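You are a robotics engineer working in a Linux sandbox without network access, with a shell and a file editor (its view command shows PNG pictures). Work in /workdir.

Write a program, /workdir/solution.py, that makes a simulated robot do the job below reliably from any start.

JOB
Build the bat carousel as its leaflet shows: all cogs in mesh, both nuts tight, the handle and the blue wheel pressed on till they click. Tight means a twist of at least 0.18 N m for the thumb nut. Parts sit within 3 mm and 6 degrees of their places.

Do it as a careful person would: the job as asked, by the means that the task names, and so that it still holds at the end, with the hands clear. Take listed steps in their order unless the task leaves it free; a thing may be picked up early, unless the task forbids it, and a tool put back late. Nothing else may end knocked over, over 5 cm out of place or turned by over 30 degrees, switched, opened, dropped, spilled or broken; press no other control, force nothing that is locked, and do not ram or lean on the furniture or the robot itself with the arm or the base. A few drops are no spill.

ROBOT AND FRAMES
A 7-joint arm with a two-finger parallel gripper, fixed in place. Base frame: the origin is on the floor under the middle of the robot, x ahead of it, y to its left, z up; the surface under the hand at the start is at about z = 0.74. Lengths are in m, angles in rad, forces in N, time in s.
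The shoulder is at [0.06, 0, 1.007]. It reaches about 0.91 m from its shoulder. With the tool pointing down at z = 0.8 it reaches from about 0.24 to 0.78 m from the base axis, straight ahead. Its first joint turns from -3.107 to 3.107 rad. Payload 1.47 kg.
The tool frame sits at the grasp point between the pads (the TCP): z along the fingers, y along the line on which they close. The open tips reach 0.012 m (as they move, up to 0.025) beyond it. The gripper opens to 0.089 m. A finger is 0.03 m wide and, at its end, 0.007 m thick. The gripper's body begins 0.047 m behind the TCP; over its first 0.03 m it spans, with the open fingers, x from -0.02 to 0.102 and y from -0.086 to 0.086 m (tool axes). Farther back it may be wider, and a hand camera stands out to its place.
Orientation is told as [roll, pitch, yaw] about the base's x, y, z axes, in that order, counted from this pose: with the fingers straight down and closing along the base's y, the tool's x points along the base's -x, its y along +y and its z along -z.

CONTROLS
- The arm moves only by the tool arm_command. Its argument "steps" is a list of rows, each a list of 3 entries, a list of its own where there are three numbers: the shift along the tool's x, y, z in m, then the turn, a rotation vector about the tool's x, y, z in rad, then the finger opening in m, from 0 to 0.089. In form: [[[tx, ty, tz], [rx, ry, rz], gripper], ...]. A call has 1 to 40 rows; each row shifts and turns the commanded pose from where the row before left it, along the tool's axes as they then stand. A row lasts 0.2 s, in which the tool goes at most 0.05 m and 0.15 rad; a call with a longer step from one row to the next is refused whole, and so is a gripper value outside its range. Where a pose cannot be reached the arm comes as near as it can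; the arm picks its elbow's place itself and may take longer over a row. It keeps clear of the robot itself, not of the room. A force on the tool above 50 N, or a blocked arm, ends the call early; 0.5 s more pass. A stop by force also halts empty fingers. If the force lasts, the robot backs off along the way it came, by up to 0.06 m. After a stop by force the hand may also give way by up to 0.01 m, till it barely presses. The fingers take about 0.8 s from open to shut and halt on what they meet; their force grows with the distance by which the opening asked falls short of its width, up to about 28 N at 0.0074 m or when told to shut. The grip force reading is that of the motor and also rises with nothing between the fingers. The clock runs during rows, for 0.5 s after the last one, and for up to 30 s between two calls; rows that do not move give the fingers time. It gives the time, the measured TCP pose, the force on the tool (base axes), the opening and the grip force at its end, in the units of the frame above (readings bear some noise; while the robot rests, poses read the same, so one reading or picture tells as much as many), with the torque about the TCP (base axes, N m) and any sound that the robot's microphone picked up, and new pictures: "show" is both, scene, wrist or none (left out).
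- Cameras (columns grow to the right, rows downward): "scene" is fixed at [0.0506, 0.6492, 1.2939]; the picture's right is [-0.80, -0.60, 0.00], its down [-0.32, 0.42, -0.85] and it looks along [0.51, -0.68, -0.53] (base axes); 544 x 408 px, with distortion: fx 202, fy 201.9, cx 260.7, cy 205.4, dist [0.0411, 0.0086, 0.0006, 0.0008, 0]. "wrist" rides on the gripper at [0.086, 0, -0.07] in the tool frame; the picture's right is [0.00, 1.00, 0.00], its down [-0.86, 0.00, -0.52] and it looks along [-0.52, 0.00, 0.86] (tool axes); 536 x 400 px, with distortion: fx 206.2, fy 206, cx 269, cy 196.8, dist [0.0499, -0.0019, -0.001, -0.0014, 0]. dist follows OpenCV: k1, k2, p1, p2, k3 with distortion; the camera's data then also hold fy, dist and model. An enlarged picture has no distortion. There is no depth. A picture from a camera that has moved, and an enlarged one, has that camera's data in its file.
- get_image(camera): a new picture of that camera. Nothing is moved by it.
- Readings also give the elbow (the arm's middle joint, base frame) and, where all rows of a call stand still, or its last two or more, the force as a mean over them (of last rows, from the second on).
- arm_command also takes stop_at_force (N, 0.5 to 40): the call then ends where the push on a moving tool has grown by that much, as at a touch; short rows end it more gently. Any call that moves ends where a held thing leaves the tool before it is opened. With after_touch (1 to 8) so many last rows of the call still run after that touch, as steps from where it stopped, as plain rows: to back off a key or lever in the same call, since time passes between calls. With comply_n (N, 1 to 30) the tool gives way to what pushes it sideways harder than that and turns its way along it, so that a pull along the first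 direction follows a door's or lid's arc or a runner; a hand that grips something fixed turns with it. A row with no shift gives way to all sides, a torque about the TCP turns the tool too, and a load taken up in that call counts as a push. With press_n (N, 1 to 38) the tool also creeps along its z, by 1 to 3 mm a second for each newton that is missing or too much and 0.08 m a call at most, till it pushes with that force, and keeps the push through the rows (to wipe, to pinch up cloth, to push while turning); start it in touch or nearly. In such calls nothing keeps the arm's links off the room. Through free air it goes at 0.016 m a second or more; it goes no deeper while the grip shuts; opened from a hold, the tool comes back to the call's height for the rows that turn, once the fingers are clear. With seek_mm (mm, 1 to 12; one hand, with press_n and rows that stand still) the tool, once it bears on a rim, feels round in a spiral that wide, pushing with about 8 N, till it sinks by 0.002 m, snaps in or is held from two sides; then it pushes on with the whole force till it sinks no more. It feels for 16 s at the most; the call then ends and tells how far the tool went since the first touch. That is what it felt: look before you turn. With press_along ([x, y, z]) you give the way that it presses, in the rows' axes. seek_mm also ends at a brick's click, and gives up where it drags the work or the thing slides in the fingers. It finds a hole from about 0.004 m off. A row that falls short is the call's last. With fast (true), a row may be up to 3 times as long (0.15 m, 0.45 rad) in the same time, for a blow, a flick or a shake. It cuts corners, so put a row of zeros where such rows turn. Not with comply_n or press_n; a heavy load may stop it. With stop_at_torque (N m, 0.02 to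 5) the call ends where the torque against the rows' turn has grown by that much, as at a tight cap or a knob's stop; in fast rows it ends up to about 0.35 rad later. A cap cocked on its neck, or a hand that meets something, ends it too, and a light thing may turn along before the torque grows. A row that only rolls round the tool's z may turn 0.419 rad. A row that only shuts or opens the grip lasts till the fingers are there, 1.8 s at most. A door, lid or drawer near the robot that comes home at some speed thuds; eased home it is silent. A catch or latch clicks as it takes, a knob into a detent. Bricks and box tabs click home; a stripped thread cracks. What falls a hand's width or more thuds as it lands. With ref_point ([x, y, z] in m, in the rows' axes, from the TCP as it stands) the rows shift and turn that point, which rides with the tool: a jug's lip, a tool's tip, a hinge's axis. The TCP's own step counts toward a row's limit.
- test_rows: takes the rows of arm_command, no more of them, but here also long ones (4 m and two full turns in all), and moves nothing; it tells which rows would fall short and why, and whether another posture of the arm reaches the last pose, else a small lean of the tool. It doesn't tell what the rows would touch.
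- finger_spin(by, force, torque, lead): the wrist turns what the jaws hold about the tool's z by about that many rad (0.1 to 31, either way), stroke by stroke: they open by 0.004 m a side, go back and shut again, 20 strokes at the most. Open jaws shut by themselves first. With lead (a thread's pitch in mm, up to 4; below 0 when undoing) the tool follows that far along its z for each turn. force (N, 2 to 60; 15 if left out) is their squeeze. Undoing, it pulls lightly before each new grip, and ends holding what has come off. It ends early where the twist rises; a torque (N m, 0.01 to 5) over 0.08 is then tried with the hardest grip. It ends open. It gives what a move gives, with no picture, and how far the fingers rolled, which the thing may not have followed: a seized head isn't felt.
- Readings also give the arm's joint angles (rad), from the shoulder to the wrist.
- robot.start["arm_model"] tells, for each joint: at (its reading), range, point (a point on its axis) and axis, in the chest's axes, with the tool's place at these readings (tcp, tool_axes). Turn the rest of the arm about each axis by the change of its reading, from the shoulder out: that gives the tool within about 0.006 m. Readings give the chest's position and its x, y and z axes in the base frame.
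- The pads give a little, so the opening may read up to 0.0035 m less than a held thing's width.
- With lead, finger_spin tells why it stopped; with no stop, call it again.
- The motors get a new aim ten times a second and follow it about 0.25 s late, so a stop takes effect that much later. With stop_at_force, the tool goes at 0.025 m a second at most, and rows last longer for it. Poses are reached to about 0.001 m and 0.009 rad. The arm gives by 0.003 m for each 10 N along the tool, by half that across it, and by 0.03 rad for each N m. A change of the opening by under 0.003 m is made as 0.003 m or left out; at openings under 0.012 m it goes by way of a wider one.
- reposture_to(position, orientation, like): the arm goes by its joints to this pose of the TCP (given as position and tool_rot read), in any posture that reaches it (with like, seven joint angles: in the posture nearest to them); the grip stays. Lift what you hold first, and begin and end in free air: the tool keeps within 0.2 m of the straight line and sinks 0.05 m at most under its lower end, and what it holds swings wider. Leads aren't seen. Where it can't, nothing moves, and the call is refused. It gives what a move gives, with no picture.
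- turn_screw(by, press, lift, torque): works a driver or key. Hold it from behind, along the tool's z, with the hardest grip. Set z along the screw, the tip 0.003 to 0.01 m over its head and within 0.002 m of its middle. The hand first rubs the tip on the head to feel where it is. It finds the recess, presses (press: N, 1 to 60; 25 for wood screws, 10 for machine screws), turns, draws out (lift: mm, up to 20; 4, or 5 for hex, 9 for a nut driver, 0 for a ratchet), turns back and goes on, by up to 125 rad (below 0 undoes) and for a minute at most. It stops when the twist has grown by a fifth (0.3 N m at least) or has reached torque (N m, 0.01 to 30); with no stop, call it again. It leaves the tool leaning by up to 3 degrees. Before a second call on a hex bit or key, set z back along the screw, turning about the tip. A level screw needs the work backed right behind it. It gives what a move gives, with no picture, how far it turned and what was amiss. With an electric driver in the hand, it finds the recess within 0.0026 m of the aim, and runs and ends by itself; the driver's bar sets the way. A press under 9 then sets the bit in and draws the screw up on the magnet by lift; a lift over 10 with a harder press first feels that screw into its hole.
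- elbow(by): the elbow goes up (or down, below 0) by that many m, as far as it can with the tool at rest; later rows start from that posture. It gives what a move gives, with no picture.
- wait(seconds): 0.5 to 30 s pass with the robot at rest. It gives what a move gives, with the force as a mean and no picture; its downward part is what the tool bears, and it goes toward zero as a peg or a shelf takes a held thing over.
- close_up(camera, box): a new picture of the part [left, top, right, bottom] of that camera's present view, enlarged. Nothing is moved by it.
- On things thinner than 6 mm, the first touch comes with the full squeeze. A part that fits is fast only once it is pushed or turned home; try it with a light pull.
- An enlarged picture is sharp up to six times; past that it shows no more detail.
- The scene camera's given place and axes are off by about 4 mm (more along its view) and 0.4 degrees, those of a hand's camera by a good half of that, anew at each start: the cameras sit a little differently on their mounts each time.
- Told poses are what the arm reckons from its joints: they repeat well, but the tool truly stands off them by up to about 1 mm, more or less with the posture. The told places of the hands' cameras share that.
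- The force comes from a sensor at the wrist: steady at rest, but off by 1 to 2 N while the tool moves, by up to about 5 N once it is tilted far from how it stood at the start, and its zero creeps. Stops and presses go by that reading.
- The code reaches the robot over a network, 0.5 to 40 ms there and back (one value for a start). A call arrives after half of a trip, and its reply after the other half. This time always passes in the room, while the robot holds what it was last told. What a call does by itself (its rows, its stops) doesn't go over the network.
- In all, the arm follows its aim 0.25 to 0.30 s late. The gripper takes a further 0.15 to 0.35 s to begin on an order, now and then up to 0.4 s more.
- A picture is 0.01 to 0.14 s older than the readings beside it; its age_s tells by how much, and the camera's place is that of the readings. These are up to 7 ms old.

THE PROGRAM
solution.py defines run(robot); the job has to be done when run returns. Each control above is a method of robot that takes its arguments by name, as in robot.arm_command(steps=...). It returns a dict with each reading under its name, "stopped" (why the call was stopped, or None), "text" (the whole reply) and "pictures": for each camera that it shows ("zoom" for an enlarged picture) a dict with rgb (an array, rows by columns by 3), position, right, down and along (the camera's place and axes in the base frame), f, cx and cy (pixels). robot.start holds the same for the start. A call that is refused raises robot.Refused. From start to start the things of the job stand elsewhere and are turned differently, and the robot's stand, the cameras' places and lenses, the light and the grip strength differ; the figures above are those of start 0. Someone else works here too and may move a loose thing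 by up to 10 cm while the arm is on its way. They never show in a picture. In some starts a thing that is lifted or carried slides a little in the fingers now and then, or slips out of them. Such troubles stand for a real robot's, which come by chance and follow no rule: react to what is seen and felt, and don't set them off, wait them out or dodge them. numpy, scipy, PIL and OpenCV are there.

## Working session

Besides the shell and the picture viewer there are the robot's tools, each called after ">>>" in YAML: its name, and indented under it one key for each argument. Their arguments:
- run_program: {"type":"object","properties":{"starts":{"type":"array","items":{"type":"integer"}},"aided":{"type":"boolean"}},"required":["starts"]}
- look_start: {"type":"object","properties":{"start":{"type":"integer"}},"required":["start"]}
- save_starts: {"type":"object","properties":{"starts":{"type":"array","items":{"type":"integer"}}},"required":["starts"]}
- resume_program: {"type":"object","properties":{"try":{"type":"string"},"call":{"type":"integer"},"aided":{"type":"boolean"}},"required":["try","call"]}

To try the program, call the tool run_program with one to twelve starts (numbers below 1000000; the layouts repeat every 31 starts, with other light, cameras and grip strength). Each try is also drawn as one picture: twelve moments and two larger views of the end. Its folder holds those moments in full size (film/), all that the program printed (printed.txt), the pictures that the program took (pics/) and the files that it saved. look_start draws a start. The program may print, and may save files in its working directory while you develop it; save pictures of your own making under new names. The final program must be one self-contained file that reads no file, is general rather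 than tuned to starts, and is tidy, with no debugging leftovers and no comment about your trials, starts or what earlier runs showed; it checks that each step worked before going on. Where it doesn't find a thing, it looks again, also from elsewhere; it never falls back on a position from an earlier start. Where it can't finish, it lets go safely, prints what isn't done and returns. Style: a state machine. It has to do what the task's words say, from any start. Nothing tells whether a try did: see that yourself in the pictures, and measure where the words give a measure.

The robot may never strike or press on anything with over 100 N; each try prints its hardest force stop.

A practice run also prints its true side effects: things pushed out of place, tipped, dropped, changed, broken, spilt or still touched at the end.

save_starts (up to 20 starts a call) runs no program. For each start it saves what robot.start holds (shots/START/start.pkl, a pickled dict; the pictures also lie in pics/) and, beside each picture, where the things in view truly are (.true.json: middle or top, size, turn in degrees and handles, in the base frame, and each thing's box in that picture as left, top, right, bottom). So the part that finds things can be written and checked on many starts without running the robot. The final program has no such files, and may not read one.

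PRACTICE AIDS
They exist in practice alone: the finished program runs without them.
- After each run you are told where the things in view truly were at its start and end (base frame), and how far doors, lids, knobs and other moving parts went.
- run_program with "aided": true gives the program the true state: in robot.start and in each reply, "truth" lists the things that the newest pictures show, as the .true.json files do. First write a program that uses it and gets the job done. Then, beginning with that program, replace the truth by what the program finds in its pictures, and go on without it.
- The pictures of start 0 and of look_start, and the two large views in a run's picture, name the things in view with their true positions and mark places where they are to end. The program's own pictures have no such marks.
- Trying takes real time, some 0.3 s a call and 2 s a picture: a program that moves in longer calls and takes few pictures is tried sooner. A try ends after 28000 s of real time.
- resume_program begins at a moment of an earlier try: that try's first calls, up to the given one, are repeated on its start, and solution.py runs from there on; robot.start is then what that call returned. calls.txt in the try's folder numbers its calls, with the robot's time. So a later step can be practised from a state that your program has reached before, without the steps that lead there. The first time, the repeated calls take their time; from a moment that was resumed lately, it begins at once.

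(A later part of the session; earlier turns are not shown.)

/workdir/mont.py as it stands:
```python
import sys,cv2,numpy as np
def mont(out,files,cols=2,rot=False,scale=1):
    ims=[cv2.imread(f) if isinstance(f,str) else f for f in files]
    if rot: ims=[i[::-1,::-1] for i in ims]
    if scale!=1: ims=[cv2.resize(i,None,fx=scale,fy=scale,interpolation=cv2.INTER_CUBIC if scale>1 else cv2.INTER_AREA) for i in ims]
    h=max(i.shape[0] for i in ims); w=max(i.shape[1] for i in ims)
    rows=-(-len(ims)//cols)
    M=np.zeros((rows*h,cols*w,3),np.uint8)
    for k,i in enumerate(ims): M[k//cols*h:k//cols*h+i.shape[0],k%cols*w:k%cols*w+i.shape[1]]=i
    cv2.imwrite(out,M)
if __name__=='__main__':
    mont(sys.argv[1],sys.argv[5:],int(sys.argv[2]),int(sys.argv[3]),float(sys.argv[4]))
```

```bash
cd /workdir && ls -la . src && cat src/10_geom.py src/15_models.py
```

```text
.:
total 104244
drwxr-xr-x  9 agent agent      4096 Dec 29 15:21 .
drwxr-xr-x 22 root  root       4096 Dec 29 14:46 ..
-rw-r--r--  1 agent agent 106632300 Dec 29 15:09 D0.pkl
-rw-r--r--  1 agent agent      2041 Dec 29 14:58 base.py
-rw-r--r--  1 agent agent       576 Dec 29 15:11 cam0.pkl
drwxr-xr-x  2 agent agent      4096 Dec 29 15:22 data
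-rw-r--r--  1 agent agent      1137 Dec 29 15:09 dev.py
-rw-r--r--  1 agent agent      2419 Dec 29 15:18 dev_collect.py
-rw-r--r--  1 agent agent      3827 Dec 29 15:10 fitdev.py
-rw-r--r--  1 agent agent      1464 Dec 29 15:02 kin.py
-rw-r--r--  1 agent agent      2072 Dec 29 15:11 meas.py
-rw-r--r--  1 agent agent      2105 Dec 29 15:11 meas2.py
-rw-r--r--  1 agent agent       688 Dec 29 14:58 mont.py
drwxr-xr-x  2 agent agent      4096 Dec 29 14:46 pics
drwxr-xr-x 20 agent agent      4096 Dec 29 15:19 runs
drwxr-xr-x 42 agent agent      4096 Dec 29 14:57 shots
-rw-r--r--  1 agent agent     15567 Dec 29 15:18 solution.py
drwxr-xr-x  2 agent agent      4096 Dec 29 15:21 src
drwxr-xr-x  3 agent agent      4096 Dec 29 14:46 start0
-rw-r--r--  1 agent agent       826 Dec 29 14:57 tab.py
-rw-r--r--  1 agent agent       383 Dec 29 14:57 tab2.py
-rw-r--r--  1 agent agent       483 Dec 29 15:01 tab3.py
drwxr-xr-x  2 agent agent      4096 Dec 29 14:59 v
-rw-r--r--  1 agent agent       731 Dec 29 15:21 vt.py

src:
total 44
drwxr-xr-x 2 agent agent  4096 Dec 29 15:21 .
drwxr-xr-x 9 agent agent  4096 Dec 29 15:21 ..
-rw-r--r-- 1 agent agent  7051 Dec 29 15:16 10_geom.py
-rw-r--r-- 1 agent agent  4112 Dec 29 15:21 15_models.py
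-rw-r--r-- 1 agent agent  6097 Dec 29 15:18 20_arm.py
-rw-r--r-- 1 agent agent 11096 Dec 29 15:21 30_vision.py
import itertools
import math

import cv2
import numpy as np
from scipy import ndimage
from scipy.spatial import cKDTree
from scipy.spatial.transform import Rotation

MM = 0.001
DEG = math.pi / 180
X, Y, Z = np.eye(3)
DOWN = np.diag([-1.0, 1.0, -1.0])       # the tool's axes at roll = pitch = yaw = 0


# ---------------------------------------------------------------- geometry

def unit(v):
    return v / (np.linalg.norm(v, axis=-1, keepdims=True) + 1e-15)


def turn(vector):
    """Rotation matrix of a rotation vector."""
    return Rotation.from_rotvec(vector).as_matrix()


def turn_of(matrix):
    return Rotation.from_matrix(matrix).as_rotvec()


def angle(a, b):
    return math.acos(np.clip(unit(a) @ unit(b), -1, 1))


def swing(a, b):
    """The shortest rotation that takes direction a to direction b."""
    axis = np.cross(a, b)
    if np.linalg.norm(axis) < 1e-9:
        axis = np.cross(a, X if abs(a[0]) < 0.9 else Y)
    return turn(unit(axis) * angle(a, b))


def wrap(value, period=2 * math.pi):
    return (value + period / 2) % period - period / 2


class Pose:
    """A frame: its origin p and its axes, the columns of R."""

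    def __init__(self, p=(0, 0, 0), R=np.eye(3)):
        self.p, self.R = np.array(p, float), np.array(R, float)

    def __call__(self, points):
        return np.asarray(points) @ self.R.T + self.p

    def __matmul__(self, other):
        return Pose(self(other.p), self.R @ other.R)

    def inverse(self):
        return Pose(-self.p @ self.R, self.R.T)

    def local(self, points):
        return (np.asarray(points) - self.p) @ self.R

    def shifted(self, by):
        return Pose(self.p + by, self.R)

    def spun(self, by):
        """The same frame, turned about its own z."""
        return Pose(self.p, self.R @ turn(Z * by))

    @property
    def axis(self):
        return self.R[:, 2]

    @property
    def tilt(self):
        return angle(self.axis, Z)

    @property
    def heading(self):
        R = swing(self.axis, Z) @ self.R
        return math.atan2(R[1, 0], R[0, 0])


def lathe(profile, sides=32, at=(0, 0, 0), phase=0.0):
    """A solid from (radius, height) pairs that run out along the foot, up, and in along the top."""
    a = phase + np.arange(sides) * 2 * math.pi / sides
    return np.array([np.c_[r * np.cos(a), r * np.sin(a), np.full(sides, z)] for r, z in profile]) + at


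def rod(r, z0, z1, **shape):
    return lathe([(0, z0), (r, z0), (r, z1), (0, z1)], **shape)


def tube(bore, r, z0, z1, **shape):
    return lathe([(bore, z0), (r, z0), (r, z1), (bore, z1)], **shape)


def prism(outline, z0, z1, hub=None):
    """A solid from a counter-clockwise outline, all of which is in sight of hub."""
    outline = np.array(outline, float)
    core = np.broadcast_to(outline.mean(0) if hub is None else hub, outline.shape)
    rings = ((core, z0), (outline, z0), (outline, z1), (core, z1))
    return np.array([np.c_[ring, np.full(len(ring), z)] for ring, z in rings])


def block(x0, x1, y0, y1, z0, z1):
    return prism([(x0, y0), (x1, y0), (x1, y1), (x0, y1)], z0, z1)


class Mesh:
    """Solids (given in mm) as faces that hide things and as points on the edges that a camera may see."""

    def __init__(self, solids, spacing=1.0):
        quads, ends, faces, inner, count = [], [], [], [], 0
        for solid in solids:
            a = solid * MM
            b = np.roll(a, -1, 1)
            quads.append(np.stack([a, b, np.roll(b, -1, 0), np.roll(a, -1, 0)], 2).reshape(-1, 4, 3))
            core = np.linalg.norm(np.cross(a, b).sum(1), axis=1) < 1e-9
            inner.append(np.repeat(core & np.roll(core, -1), a.shape[1]))
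            index = count + np.arange(a.shape[0] * a.shape[1]).reshape(a.shape[:2])
            count += index.size
            for other, way in ((b, 0), (np.roll(a, -1, 0), 1)):
                ends.append(np.stack([a, other], 2).reshape(-1, 2, 3))
                faces.append(np.stack([index, np.roll(index, 1, way)], 2).reshape(-1, 2))
        self.quads, ends, faces = np.concatenate(quads), np.concatenate(ends), np.concatenate(faces)
        across = np.cross(self.quads[:, 2] - self.quads[:, 0], self.quads[:, 3] - self.quads[:, 1])
        self.areas = np.linalg.norm(across, axis=1) / 2 * ~np.concatenate(inner)
        self.normals = unit(across) * (self.areas > 1e-12)[:, None]
        self.offsets = np.sum(self.normals * self.quads[:, 0], 1)
        length = np.linalg.norm(ends[:, 1] - ends[:, 0], axis=1)
        bend = np.sum(self.normals[faces[:, 0]] * self.normals[faces[:, 1]], 1)
        real = (length > 0.2 * MM) & (bend < 0.9999) & (self.areas[faces].min(1) > 1e-12)
        pieces = np.where(real, np.maximum(1, np.round(length / (spacing * MM))), 0).astype(int)
        edge = np.repeat(np.arange(len(ends)), pieces)
        along = (np.arange(len(edge)) - (np.cumsum(pieces) - pieces)[edge] + 0.5) / pieces[edge]
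        self.points = ends[edge, 0] + along[:, None] * (ends[edge, 1] - ends[edge, 0])
        self.tangents = unit(ends[edge, 1] - ends[edge, 0])
        self.lengths = length[edge] / pieces[edge]
        self.faces = faces[edge]
        self.crease = bend[edge] < math.cos(33 * DEG)
        self.corners = np.unique(self.quads.reshape(-1, 3).round(5), axis=0)
        self.middle = (self.corners.min(0) + self.corners.max(0)) / 2
        self.radius = np.linalg.norm(self.corners - self.middle, axis=1).max()

    def surface(self, spacing):
        """Points spread over all faces, about spacing apart."""
        points = []
        for a, b, c, d in self.quads[self.areas > 1e-12]:
            u = np.linspace(0, 1, 2 + int(max(math.dist(a, b), math.dist(d, c)) / spacing))[:, None, None]
            v = np.linspace(0, 1, 2 + int(max(math.dist(a, d), math.dist(b, c)) / spacing))[None, :, None]
            points.append(((a + u * (b - a)) * (1 - v) + (d + u * (c - d)) * v).reshape(-1, 3))
        points = np.concatenate(points)
        return points[np.unique(np.round(points / (0.7 * spacing)), axis=0, return_index=True)[1]]

    def hides(self, points, eye):
        """Which points lie behind this mesh, seen from eye (all in the mesh's frame)."""
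        front = self.normals @ eye - self.offsets > 1e-9
        corners = (self.quads[front] - eye).astype(np.float32)
        rays = (points - eye).astype(np.float32)
        hit = points @ self.normals[front].T - self.offsets[front] < -0.1 * MM
        for k in range(4):
            hit &= rays @ np.cross(corners[:, k], corners[:, (k + 1) % 4]).T <= 0
        return hit.any(1)

    def edges(self, eye, most=None):
        """Indices of the edge points that can be seen from eye, and which of them are outline."""
        front = (self.normals @ eye - self.offsets > 0)[self.faces]
        outline = front[:, 0] != front[:, 1]
        index = np.flatnonzero(outline | (self.crease & front[:, 0]))
        if most and len(index) > most:
            index = index[(np.arange(most) * len(index) / most).astype(int)]
        index = index[~self.hides(self.points[index], eye)]
        return index, outline[index]


# ---------------------------------------------------------------- the kit (sizes in mm)
# The site frame lies in the middle of the plinth's top: x runs along the pins, from the orange
# cog's to the purple cog's, and y runs away from the robot. A part's frame lies in its foot.

PINS = {"orange cog": -57.6, "white cog": -18.2, "green cog": 18.2, "purple cog": 57.6}
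TEETH = {"orange cog": 16, "white cog": 10, "green cog": 14, "purple cog": 12}
STUDS = (-105.0, 105.0)
WASHER, PIN_TOP, STUD_TOP = 1.2, 19.2, 45.0
BOARD_TOP, TABLE_TOP = -21.8, -30.8
BAT_HOLDERS = ((160, 150), (226, 150), (292, 150))
WHEEL_HOLES = [90 * DEG, 210 * DEG, 330 * DEG]
WHEEL_HOLE_RADIUS = 21.5


def mark(r, z, x=0.0, y=0.0, **shape):
    """A hole's rim or a painted disc on a face."""
    return rod(r, z - 0.03, z + 0.03, at=(x, y, 0), **shape)


def plinth_solids():
    solids = [block(-124.2, 124.2, -49.5, 49.5, -15, 0)]
    for x in PINS.values():
        solids.append(rod(6, 0, WASHER, at=(x, 0, 0)))
        solids.append(lathe([(0, 0), (3, 0), (3, 18), (1.8, PIN_TOP), (0, PIN_TOP)], at=(x, 0, 0)))
    for x in STUDS:
        solids.append(lathe([(0, 0), (4, 0), (4, 43.7), (3, STUD_TOP), (0, STUD_TOP)], at=(x, 0, 0)))
    return solids


def fixture_solids():
    """What is fixed to the board: bat holders, the wheel's holder, the bridge's rests, the plinth's guides."""
    def stand(x, y, half_x, half_y, height):
        return block(x - half_x, x + half_x, y - half_y, y + half_y, BOARD_TOP, BOARD_TOP + height)
    solids = [stand(x, y, 8.5, 8.5, 12) for x, y in BAT_HOLDERS]
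    solids += [stand(280 + x, 55 + y, 14.6 - abs(x), 14.6 - abs(y), 12)
               for x, y in ((12.1, 0), (-12.1, 0), (0, 12.1), (0, -12.1))]
    solids += [stand(x, 125, 3, 23, 10) for x in (-70, 70)]
    return solids + [stand(x, y, 15, 15, 9) for x in (-116, 116) for y in (-41, 41)]


def cog_solids(teeth, shaft):
    pitch = 1.5 * teeth
    flank = [(pitch - 3.75, 1.65), (pitch, 1.9), (pitch + 2.6, 0.75)]
    tooth = np.array([(r, -w, 0) for r, w in flank] + [(r, w, 0) for r, w in flank[::-1]])
    outline = np.concatenate([tooth @ turn(Z * k * 2 * math.pi / teeth).T for k in range(teeth)])[:, :2]
    solids = [prism(outline, 0.15, 7.8), mark(3.4, 0.15)]
    if not shaft:
        return solids + [tube(3.4, 7.95, 7.8, 21.85)]
    square = lathe([(0, 50), (4.97, 50), (4.97, 58.75), (3.25, 60), (0, 60)], 4, phase=45 * DEG)
    return solids + [rod(7.95, 7.8, 21.85), rod(4.95, 21.85, 50), square]


def bat_solids():
    half = [(4.5, 32.2), (7.4, 30.5), (10.35, 35), (14.2, 32.8), (16.8, 38.4), (13.65, 44.7), (8.2, 46.2),
            (4.2, 40.6), (2.35, 40.7), (2, 45.6), (0.7, 42.9)]
    outline = np.array(half + [(-x, z) for x, z in half[::-1]])
    core = np.c_[np.clip(outline[:, 0], -13, 13), np.full(len(outline), 38)]
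    rings = ((core, 2.45), (outline, 2.45), (outline, -2.45), (core, -2.45))
    wings = np.array([np.c_[ring[:, 0], np.full(len(ring), y), ring[:, 1]] for ring, y in rings])
    return [wings, rod(3, 0, 32.2)]


def handle_solids():
    knob = lathe([(0, 5.85), (6.5, 5.85), (6.5, 27.9), (4.4, 29.85), (0, 29.85)], at=(22.9, 0, 0))
    return [rod(8.9, 0, 13.9), block(7.5, 27.5, -5.5, 5.5, 0, 5.85), knob, mark(5.6, 0, sides=4, phase=45 * DEG)]


def wheel_solids():
    holes = [mark(3.5, 37.85, WHEEL_HOLE_RADIUS * math.cos(a), WHEEL_HOLE_RADIUS * math.sin(a)) for a in WHEEL_HOLES]
    return [rod(29, 23.2, 37.85, sides=24), rod(8, 0, 23.2), mark(11, 37.85)] + holes


def bridge_solids():
    holes = [(6, PINS["orange cog"]), (6, PINS["purple cog"])] + [(4.8, x) for x in STUDS]
    return [block(-120, 120, -10.95, 10.95, 0.1, 7.85)] + [mark(r, z, x) for r, x in holes for z in (0.1, 7.85)]


SOLIDS = {
    "orange cog": cog_solids(16, True), "white cog": cog_solids(10, False),
    "green cog": cog_solids(14, False), "purple cog": cog_solids(12, True),
    "spacer": [tube(4.5, 8.95, 0.1, 24.85)], "bridge": bridge_solids(),
    "nut": [tube(4.5, 13.9, 4.8, 13.8, sides=12), tube(4, 8, 0, 4.8)],
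    "handle": handle_solids(), "wheel": wheel_solids(), "bat": bat_solids(),
}
```

```bash
cd /workdir && cat src/20_arm.py src/30_vision.py && cat vt.py && cat dev_collect.py
```

```text
# ---------------------------------------------------------------- the arm

CAMERA_MOUNT = Pose((0.0857, 0.0, -0.0703), turn(Y * -31.2 * DEG) @ turn(Z * 90 * DEG))
WIDE_OPEN = 0.089


def tip_reach(opening):
    """How far the finger tips stand beyond the TCP; they swing on links 55 mm long."""
    return math.sqrt(0.055 ** 2 - ((opening - 0.0179) / 2) ** 2) - 0.030


def tool_axes(heading, lean=(0, 0, 0)):
    """The tool turned about the vertical, then leaned by a rotation vector."""
    return turn(lean) @ turn(Z * heading) @ DOWN


class Kinematics:
    """The arm's joints, to tell which poses it reaches with its elbow up."""

    def __init__(self, start):
        model = start["arm_model"]
        chest = Pose(start["chest position"], np.array(start["chest axes"]).T)
        self.at = np.array(model["at"])
        self.low, self.high = np.array(model["range"]).T + [[0.12], [-0.12]]
        self.low[3] = 0.6               # short of the stretched elbow
        self.points = chest(model["point"])
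        self.axes = unit(np.array(model["axis"]) @ chest.R.T)
        self.tool = Pose(chest(model["tcp"]), turn(turn_of(chest.R @ np.array(model["tool_axes"]).T)))
        self.shoulder = self.points[0]

    def bearing(self, point):
        return math.atan2(point[1] - self.shoulder[1], point[0] - self.shoulder[0])

    def forward(self, joints):
        """The tool's pose, and each joint's point and axis."""
        R, t, points, axes = np.eye(3), np.zeros(3), [], []
        for step, point, axis in zip(turn(self.axes * (joints - self.at)[:, None]), self.points, self.axes):
            points.append(R @ point + t)
            axes.append(R @ axis)
            R, t = R @ step, t + R @ (point - step @ point)
        return Pose(t, R) @ self.tool, np.array(points), np.array(axes)

    def solve(self, goal, joints=None):
        """Joint angles for a tool pose, or None."""
        if joints is None:
            joints = np.array([self.bearing(goal.p), 0.2, 0, 1.8, 0, 1.2, 0])
            left = self.forward(joints)[0].R.T @ goal.R
            joints[6] = math.atan2(left[1, 0] - left[0, 1], left[0, 0] + left[1, 1])
        ease = np.array([1, 1, 0.2, 1, 1, 1, 1])
        for _ in range(25):
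            joints = np.clip(joints, self.low, self.high)
            pose, points, axes = self.forward(joints)
            error = np.r_[goal.p - pose.p, 0.3 * turn_of(goal.R @ pose.R.T)]
            if np.linalg.norm(error) < 0.3 * MM:
                return joints
            jacobian = np.r_[np.cross(axes, pose.p - points).T, 0.3 * axes.T] * ease
            step = ease * (jacobian.T @ np.linalg.solve(jacobian @ jacobian.T + 1e-4 * np.eye(6), error))
            joints = joints + step * min(1, 0.5 / np.abs(step).max())
        return None


class Arm:
    """Moves the tool through poses given in the base frame."""

    def __init__(self, robot):
        self.robot = robot
        self.kinematics = Kinematics(robot.start)
        self.reply = robot.start
        self.aim = self.pose
        self.opening = min(self.gap, WIDE_OPEN)
        self.heard = []

    @property
    def pose(self):
        return Pose(self.reply["position"], Rotation.from_euler("xyz", self.reply["tool_rot"]).as_matrix() @ DOWN)

    @property
    def gap(self):
        return self.reply["finger_gap"]

    @property
    def force(self):
        return np.array(self.reply["force"])

    def call(self, control, **arguments):
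        """Any control that moves; afterwards the arm aims at where it stands."""
        self.reply = getattr(self.robot, control)(**arguments)
        self.aim = self.pose
        return self.reply

    def between(self, start, goal, step=0.04, twist=0.13):
        """Poses from start to goal; the tool turns the way round that the last joint allows."""
        def parts(pose):
            lean = swing(-Z, pose.axis)
            flat = lean.T @ pose.R @ DOWN
            behind = self.kinematics.bearing(pose.p) + math.pi
            return np.r_[pose.p, turn_of(lean), behind + wrap(math.atan2(flat[1, 0], flat[0, 0]) - behind)]
        a, b = parts(start), parts(goal)
        if abs(wrap(b[6] - a[6])) < 25 * DEG and math.dist(start.p, goal.p) < 0.05:
            b[6] = a[6] + wrap(b[6] - a[6])
        turning = math.hypot(math.dist(a[3:6], b[3:6]), b[6] - a[6]) * 1.1
        count = max(1, math.ceil(math.dist(a[:3], b[:3]) / step), math.ceil(turning / twist))
        return [Pose(v[:3], tool_axes(v[6], v[3:6])) for v in np.linspace(a, b, count + 1)[1:]]

    def follow(self, poses, opening=None, **options):
        """Go through the poses, a row each. Tells whether the arm got to the end without a stop."""
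        if opening is not None:
            self.opening = float(np.clip(opening, 0, WIDE_OPEN))
        for first in range(0, len(poses), 40):
            rows, last = [], self.aim
            for pose in poses[first:first + 40]:
                step = last.inverse() @ pose
                rows.append([step.p.tolist(), turn_of(step.R).tolist(), self.opening])
                last = pose
            self.call("arm_command", steps=rows, **options)
            if self.reply["stopped"]:
                return False
            if "press_n" not in options and "comply_n" not in options:
                if math.dist(self.pose.p, last.p) > 3 * MM and np.linalg.norm(self.force) < 4:
                    return False
                self.aim = last
        return True

    def straight(self, goal, step=0.04, **options):
        return self.follow(self.between(self.aim, goal, step), **options)

    def set_opening(self, opening):
        self.follow([self.aim], opening)

    def reposture(self, goal):
        """Go to a pose by the joints, into the elbow-up posture."""
        joints = self.kinematics.solve(goal)
        like = {} if joints is None else {"like": joints.tolist()}
        orientation = Rotation.from_matrix(goal.R @ DOWN).as_euler("xyz")
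        self.call("reposture_to", position=goal.p.tolist(), orientation=orientation.tolist(), **like)
        if not self.reply["stopped"]:
            self.aim = goal


# ---------------------------------------------------------------- seeing

class View:
    """An enlarged picture of the hand camera, with the camera's corrected place."""

    def __init__(self, picture, lens, screens=()):
        axes = np.c_[picture["right"], picture["down"], picture["along"]]
        self.told = Pose(picture["position"], turn(turn_of(axes)))
        self.camera = self.told @ lens
        self.tool = self.told @ CAMERA_MOUNT.inverse()
        self.f, self.centre = picture["f"], np.array([picture["cx"], picture["cy"]])
        self.rgb = np.asarray(picture["rgb"], np.uint8)
        self.size = np.array(self.rgb.shape[1::-1])
        self.screens = list(screens)    # (mesh, pose) of things that may stand in the way
        self.slopes = self.slope_tensor(self.rgb, 1.1)

    @staticmethod
    def slope_tensor(rgb, blur):
        """Products of the gradients of brightness and of two colour differences, in units of their grain."""
        r, g, b = np.moveaxis(np.log(cv2.GaussianBlur(rgb.astype(np.float32), (0, 0), blur) + 25), 2, 0)
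        tensor = np.zeros(r.shape + (3,), np.float32)
        for channel, floor in (((r + g + b) / 3, 0.004), (r - g, 0.002), ((r + g) / 2 - b, 0.003)):
            gy, gx = np.gradient(channel)
            grain = max(floor, 1.5 * np.median(np.hypot(gx, gy)))
            tensor += np.dstack([gx * gx, gx * gy, gy * gy]) / grain ** 2
        return tensor

    def project(self, points):
        q = self.camera.local(points)
        return q[..., :2] / np.maximum(q[..., 2:], 1e-3) * self.f + self.centre

    def rays(self, pixels):
        q = (np.asarray(pixels, float) - self.centre) / self.f
        return np.concatenate([q, np.ones(q.shape[:-1] + (1,))], -1) @ self.camera.R.T

    def on_level(self, pixels, z):
        rays = self.rays(pixels)
        return self.camera.p + rays * (z - self.camera.p[2]) / np.minimum(rays[..., 2:], -1e-3)

    def pixel_size(self, point):
        return max(self.camera.local(point)[2], 0.03) / self.f

    def edges(self, mesh, pose, most=None, screened=True):
        """A thing's edge points in sight: places, pixels, normals in the picture, weights, outline flags."""
        index, outline = mesh.edges(pose.local(self.camera.p), most)
        points = pose(mesh.points[index])
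        pixels = self.project(points)
        keep = np.all((pixels > 4) & (pixels < self.size - 5), 1)
        for screen, place in self.screens if screened else ():
            keep[keep] = ~screen.hides(place.local(points[keep]), place.local(self.camera.p))
        index, outline, points, pixels = index[keep], outline[keep], points[keep], pixels[keep]
        along = self.project(points + mesh.tangents[index] @ pose.R.T * 0.1 * MM) - pixels
        seen = np.linalg.norm(along, axis=1) * self.pixel_size(pose(mesh.middle)) / (0.1 * MM)
        weights = mesh.lengths[index] / MM * np.minimum(seen, 1) * np.where(outline, 1, 0.5)
        return points, pixels, unit(along)[:, ::-1] * [1, -1], weights, outline

    def peaks(self, pixels, normals, reach):
        """The three likeliest edges across each model edge: offsets in pixels and strengths from 0 to 1."""
        steps = np.arange(-reach - 1, reach + 2, dtype=np.float32)
        spots = (pixels[:, None] + steps[:, None] * normals[:, None]).astype(np.float32)
        xx, xy, yy = np.moveaxis(cv2.remap(self.slopes, spots[..., 0], spots[..., 1], cv2.INTER_LINEAR), 2, 0)
        across = edge_strength(xx, xy, yy, normals[:, :1], normals[:, 1:])
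        before, here, after = across[:, :-2], across[:, 1:-1], across[:, 2:]
        strength = np.where((here > before) & (here >= after), saturate(here), 0)
        offset = steps[1:-1] + 0.5 * (before - after) / np.minimum(before - 2 * here + after, -1e-3)
        best = np.argsort(-strength * np.exp(-(steps[1:-1] / (1.2 * reach)) ** 2), 1)[:, :3]
        return np.take_along_axis(offset, best, 1), np.take_along_axis(strength, best, 1)


def edge_strength(xx, xy, yy, nx, ny):
    across = xx * nx * nx + 2 * xy * nx * ny + yy * ny * ny
    return np.sqrt(np.maximum(across - 3 * (xx + yy - across), 0))


def saturate(strength):
    excess = np.maximum(strength - 1.2, 0)
    return excess / (excess + 1.5)


def measure_edges(view, mesh, pose, reach):
    """For each edge point: how it moves with a shift and a turn of the thing, and the edges found near it."""
    points, pixels, normals, weights, _ = view.edges(mesh, pose)
    if len(points) == 0:
        return np.zeros((0, 3)), np.zeros((0, 3)), np.zeros((0, 3)), np.zeros((0, 3)), np.zeros(0), np.zeros(0)
    q = view.camera.local(points)
    size = q[:, 2] / view.f
    offsets, strengths = view.peaks(pixels, normals, max(3, math.ceil(reach / np.median(size))))
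    ways = np.c_[normals, -np.sum(normals * q[:, :2], 1) / q[:, 2]] @ view.camera.R.T
    return points, ways, offsets * size[:, None], strengths, weights, size


def solve_edges(jacobian, offsets, strengths, weights, size, reach, stiffness, pull):
    """The step that best brings the model's edges onto those found, held back by a prior."""
    step = np.zeros(jacobian.shape[1])
    for spread in np.geomspace(0.6, 0.25, 5) * reach:
        spread = np.maximum(spread, 0.8 * size)[:, None]
        likely = strengths * np.exp(-0.5 * ((offsets - (jacobian @ step)[:, None]) / spread) ** 2)
        total = likely.sum(1)
        target = (likely * offsets).sum(1) / (total + 1e-12)
        trust = weights * total / (total + 0.15) / (9 * spread[:, 0] ** 2)
        weighted = jacobian.T * trust
        step = np.linalg.solve(weighted @ jacobian + stiffness, weighted @ target + stiffness @ pull)
    return step


def fit(views, mesh, pose, reaches=(3, 1.5, 0.8, 0.5), slack=(10, 10, 10, 30, 30, 30), axes=np.eye(3)):
    """Refine a thing's pose on the edges in the views.

    reaches: how far to look for edges in each round, in mm. slack: how far the pose may be off,
    in mm along and degrees about the given axes.
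    """
    prior, frame = pose, np.kron(np.eye(2), axes)
    stiffness = frame @ np.diag((np.array(slack) * np.repeat([MM, DEG], 3)) ** -2.0) @ frame.T
    for reach in reaches:
        middle = pose(mesh.middle)
        points, ways, *found = map(np.concatenate, zip(*(measure_edges(v, mesh, pose, reach * MM) for v in views)))
        pull = np.r_[prior(mesh.middle) - middle, turn_of(prior.R @ pose.R.T)]
        step = solve_edges(np.c_[ways, np.cross(points - middle, ways)], *found, reach * MM, stiffness, pull)
        R = turn(step[3:]) @ pose.R
        pose = Pose(middle + step[:3] - R @ mesh.middle, R)
    return pose


def match(views, mesh, pose):
    """The share of a thing's edges that the views bear out, and their length in mm."""
    _, _, offsets, strengths, weights, size = map(
        np.concatenate, zip(*(measure_edges(view, mesh, pose, 0.5 * MM) for view in views)))
    spread = np.maximum(0.3 * MM, 1.2 * size)[:, None]
    found = (strengths * np.exp(-0.5 * (offsets / spread) ** 2)).max(1, initial=0)
    return found @ weights / (weights.sum() + 1e-9), weights.sum()


def calibrate(views, mesh, pose, lens):
    """Fit the pose of a thing seen from many sides together with the camera's error on its mount."""
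    stiffness = np.diag(np.repeat([20 * MM, 10 * DEG, 4 * MM, 0.5 * DEG], 3) ** -2.0)
    for reach in (6, 5, 4, 3, 2, 1.5, 1, 0.6, 0.4):
        blocks = []
        for view in views:
            view.camera = camera = view.told @ lens
            points, ways, *found = measure_edges(view, mesh, pose, reach * MM)
            own = np.c_[ways, np.cross(points - pose.p, ways)]
            mount = np.c_[ways @ camera.R, np.cross(points - camera.p, ways) @ camera.R]
            blocks.append([np.c_[own, -mount]] + found)
        pull = np.r_[np.zeros(6), -lens.p, -turn_of(lens.R)]
        step = solve_edges(*map(np.concatenate, zip(*blocks)), reach * MM, stiffness, pull)
        pose = Pose(pose.p + step[:3], turn(step[3:6]) @ pose.R)
        lens = lens @ Pose(step[6:9], turn(step[9:]))
    for view in views:
        view.camera = view.told @ lens
    return pose, lens


class EdgeMaps:
    """A view's edges on a coarse grid, by direction, for trying a thing in many places at once."""

    def __init__(self, view, point, cell, reach):
        self.view, self.span = view, math.ceil(reach / cell)
        self.scale = min(1.0, view.pixel_size(point) / cell)
        small = cv2.resize(view.rgb, None, fx=self.scale, fy=self.scale, interpolation=cv2.INTER_AREA)
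        xx, xy, yy = np.moveaxis(View.slope_tensor(small, 0.7), 2, 0)
        maps = []
        for a in np.arange(8) * math.pi / 8:
            found = saturate(edge_strength(xx, xy, yy, math.cos(a), math.sin(a)) / 2)
            found = cv2.GaussianBlur(cv2.dilate(found, np.ones((2, 2))), (0, 0), 0.8)
            maps.append(np.pad(found - 0.25, self.span + 1))
        self.windows = np.lib.stride_tricks.sliding_window_view(np.array(maps), (2 * self.span + 1,) * 2, (1, 2))

    def cells(self, point, places):
        """Where in a score table the thing lands when it is moved from point to each place."""
        shift = np.round((self.view.project(places) - self.view.project(point)) * self.scale).astype(int)
        x, y = np.clip(shift + self.span, 0, 2 * self.span).T
        return y * (2 * self.span + 1) + x

    def scores(self, mesh, pose):
        _, pixels, normals, weights, _ = self.view.edges(mesh, pose, screened=False)
        x, y = np.round(pixels * self.scale).astype(int).T + 1
        way = np.round(np.arctan2(normals[:, 1], normals[:, 0]) * 8 / math.pi).astype(int) % 8
        return weights.astype(np.float32) @ self.windows[way, y, x].reshape(len(x), -1) if len(x) else 0


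def search(views, mesh, attitudes, point, levels, reach=22 * MM, cell=0.9 * MM, keep=6):
    """The likeliest poses of a thing whose middle is near point and whose foot is between two levels."""
    maps = [EdgeMaps(view, point, cell, 1.5 * reach) for view in views]
    steps = np.arange(-reach, reach + 1e-6, 1.3 * cell)
    heights = np.arange(levels[0], levels[1] + mesh.radius, 1.3 * cell)
    x, y, z = np.meshgrid(point[0] + steps, point[1] + steps, heights, indexing="ij")
    places = np.stack([x, y, z], -1)
    cells = [m.cells(point, places.reshape(-1, 3)).reshape(x.shape) for m in maps]
    found = []
    for R in attitudes:
        foot = heights + ((mesh.corners - mesh.middle) @ R[2]).min()
        layers = np.flatnonzero((foot > levels[0] - cell) & (foot < levels[1] + cell))
        pose = Pose(point - R @ mesh.middle, R)
        tables = [(m.scores(mesh, pose), c[:, :, layers]) for m, c in zip(maps, cells)]
        total = sum(table[c] if np.ndim(table) else 0.0 * c for table, c in tables)
        i, j, k = np.unravel_index(total.argmax(), total.shape)
        found.append((total[i, j, k], Pose(places[i, j, layers[k]] - R @ mesh.middle, R)))
    best = []
    for _, pose in sorted(found, key=lambda item: -item[0]):
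        if len(best) < keep and all(np.linalg.norm(turn_of(pose.R @ other.R.T)) > 8 * DEG for other in best):
            best.append(pose)
    return best
import pickle,time,sys
from mont import mont
for f in ('10_geom','15_models','20_arm','30_vision'): exec(open(f'src/{f}.py').read())
np.set_printoptions(precision=2,suppress=True,linewidth=160)
STARTS=(0,1,3,4,7,8,11,13,22,24,25,26)
KIND={'spacer pillar':'spacer','bridge bar':'bridge','flying bat':'bat','thumb nut':'nut','winding handle':'handle','bat wheel':'wheel'}
def overlay(v,m,pose):
    im=v.rgb[:,:,::-1].copy()
    for u in v.edges(m,pose)[1]: cv2.circle(im,tuple(int(a) for a in u*16),12,(255,255,0),-1,cv2.LINE_AA,4)
    return im
def load(s):
    D,T=pickle.load(open(f'data/D{s}.pkl','rb'))
    b=[t for t in T if t['name']=='bridge bar'][0]['centre']
    return D,T,Pose([b[0]-0.125,b[1],0.7707],turn(-Z*np.pi/2))

import pickle
def box_for(robot,arm,P,half):
    pic=robot.start['pictures']['wrist']; cam=arm.pose@CAMERA_MOUNT
    q=cam.local(P); xy=q[:2]/q[2]; k=1+pic['dist'][0]*(xy@xy)
    u,v=xy*k*pic['f']+[pic['cx'],pic['cy']]; H,W=pic['rgb'].shape[:2]
    h=min(max(45,half*pic['f']/q[2]),W/2-3); u=np.clip(u,h,W-h); v=np.clip(v,h*.75,H-h*.75)
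    return [int(u-h),int(v-h*0.75),int(u+h),int(v+h*0.75)]
def run(robot):
    arm=Arm(robot); D=[]; truth={}
    def note(r):
        for t in r.get('truth') or []:
            if 'size' in t: truth[(t['name'],round(t['centre'][0],2),round(t['centre'][1],2))]=t
    note(robot.start)
    def snap(tag,box,**k):
        r=robot.close_up(camera='wrist',box=box); note(r); D.append(dict(tag=tag,pic=r['pictures']['zoom'],gap=arm.gap,**k))
    def view(cam_p,R): 
        return Pose(np.array(cam_p)-R@CAMERA_MOUNT.p,R)
    first=True
    for x,ys,lean in ((0.30,(-0.3,0.05,0.4),27),(0.53,(0.4,0.05,-0.3),31)):
        for y in ys:
            T=view([x,y,1.13],tool_axes(np.pi,-Y*lean*DEG))
            if first: arm.reposture(view([0.42,0.05,1.2],T.R)); r=robot.get_image(camera='wrist'); note(r); snap('over',[0,0,536,400]); first=False
            arm.straight(T)
            snap('tile',[10,5,278,205]); snap('tile',[258,5,526,205])
    b=[t for t in truth.values() if t['name']=='bridge bar'][0]['centre']; c=np.array([b[0]-0.125,b[1],0.79])
    arm.straight(Pose(c+[0,0,0.2],tool_axes(np.pi)))
    for h,lean in ((np.pi,-Y*0.5),(np.pi,Y*0.3),(np.pi/2,X*0.3),(np.pi/2,-Y*0.5),(1.5*np.pi,Y*0.4),(1.5*np.pi,-X*0.3)):
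        R=tool_axes(h,lean); arm.straight(Pose(c-R@[0.02,0,0.11],R))
        for y in (-0.07,0.07): snap('calib',box_for(robot,arm,c+[0,y,0],0.065))
    arm.straight(arm.aim.shifted(Z*0.06))
    for t in sorted(truth.values(),key=lambda t:t['centre'][1]):
        if t['name'].startswith(('bat carousel','carousel')): continue
        P=np.array(t['centre']); az=arm.kinematics.bearing(P); r=np.hypot(P[0]-0.06,P[1])
        fwd=np.clip((r-0.47)*1.6,-0.25,0.45); Rz=turn(Z*az)
        for s in (-1,1):
            cam=P+Rz@[-0.26*np.tan(fwd),s*0.13,0.26]
            R=Rz@tool_axes(np.pi,-Y*(fwd+0.25))
            if not arm.straight(view(cam,R)): print('short',t['name'],view(cam,R).p,arm.reply['text'])
            snap('part',box_for(robot,arm,P,0.07 if t['name']!='bridge bar' else 0.17),truth=t)
    pickle.dump((D,list(truth.values())),open('D.pkl','wb'))
```

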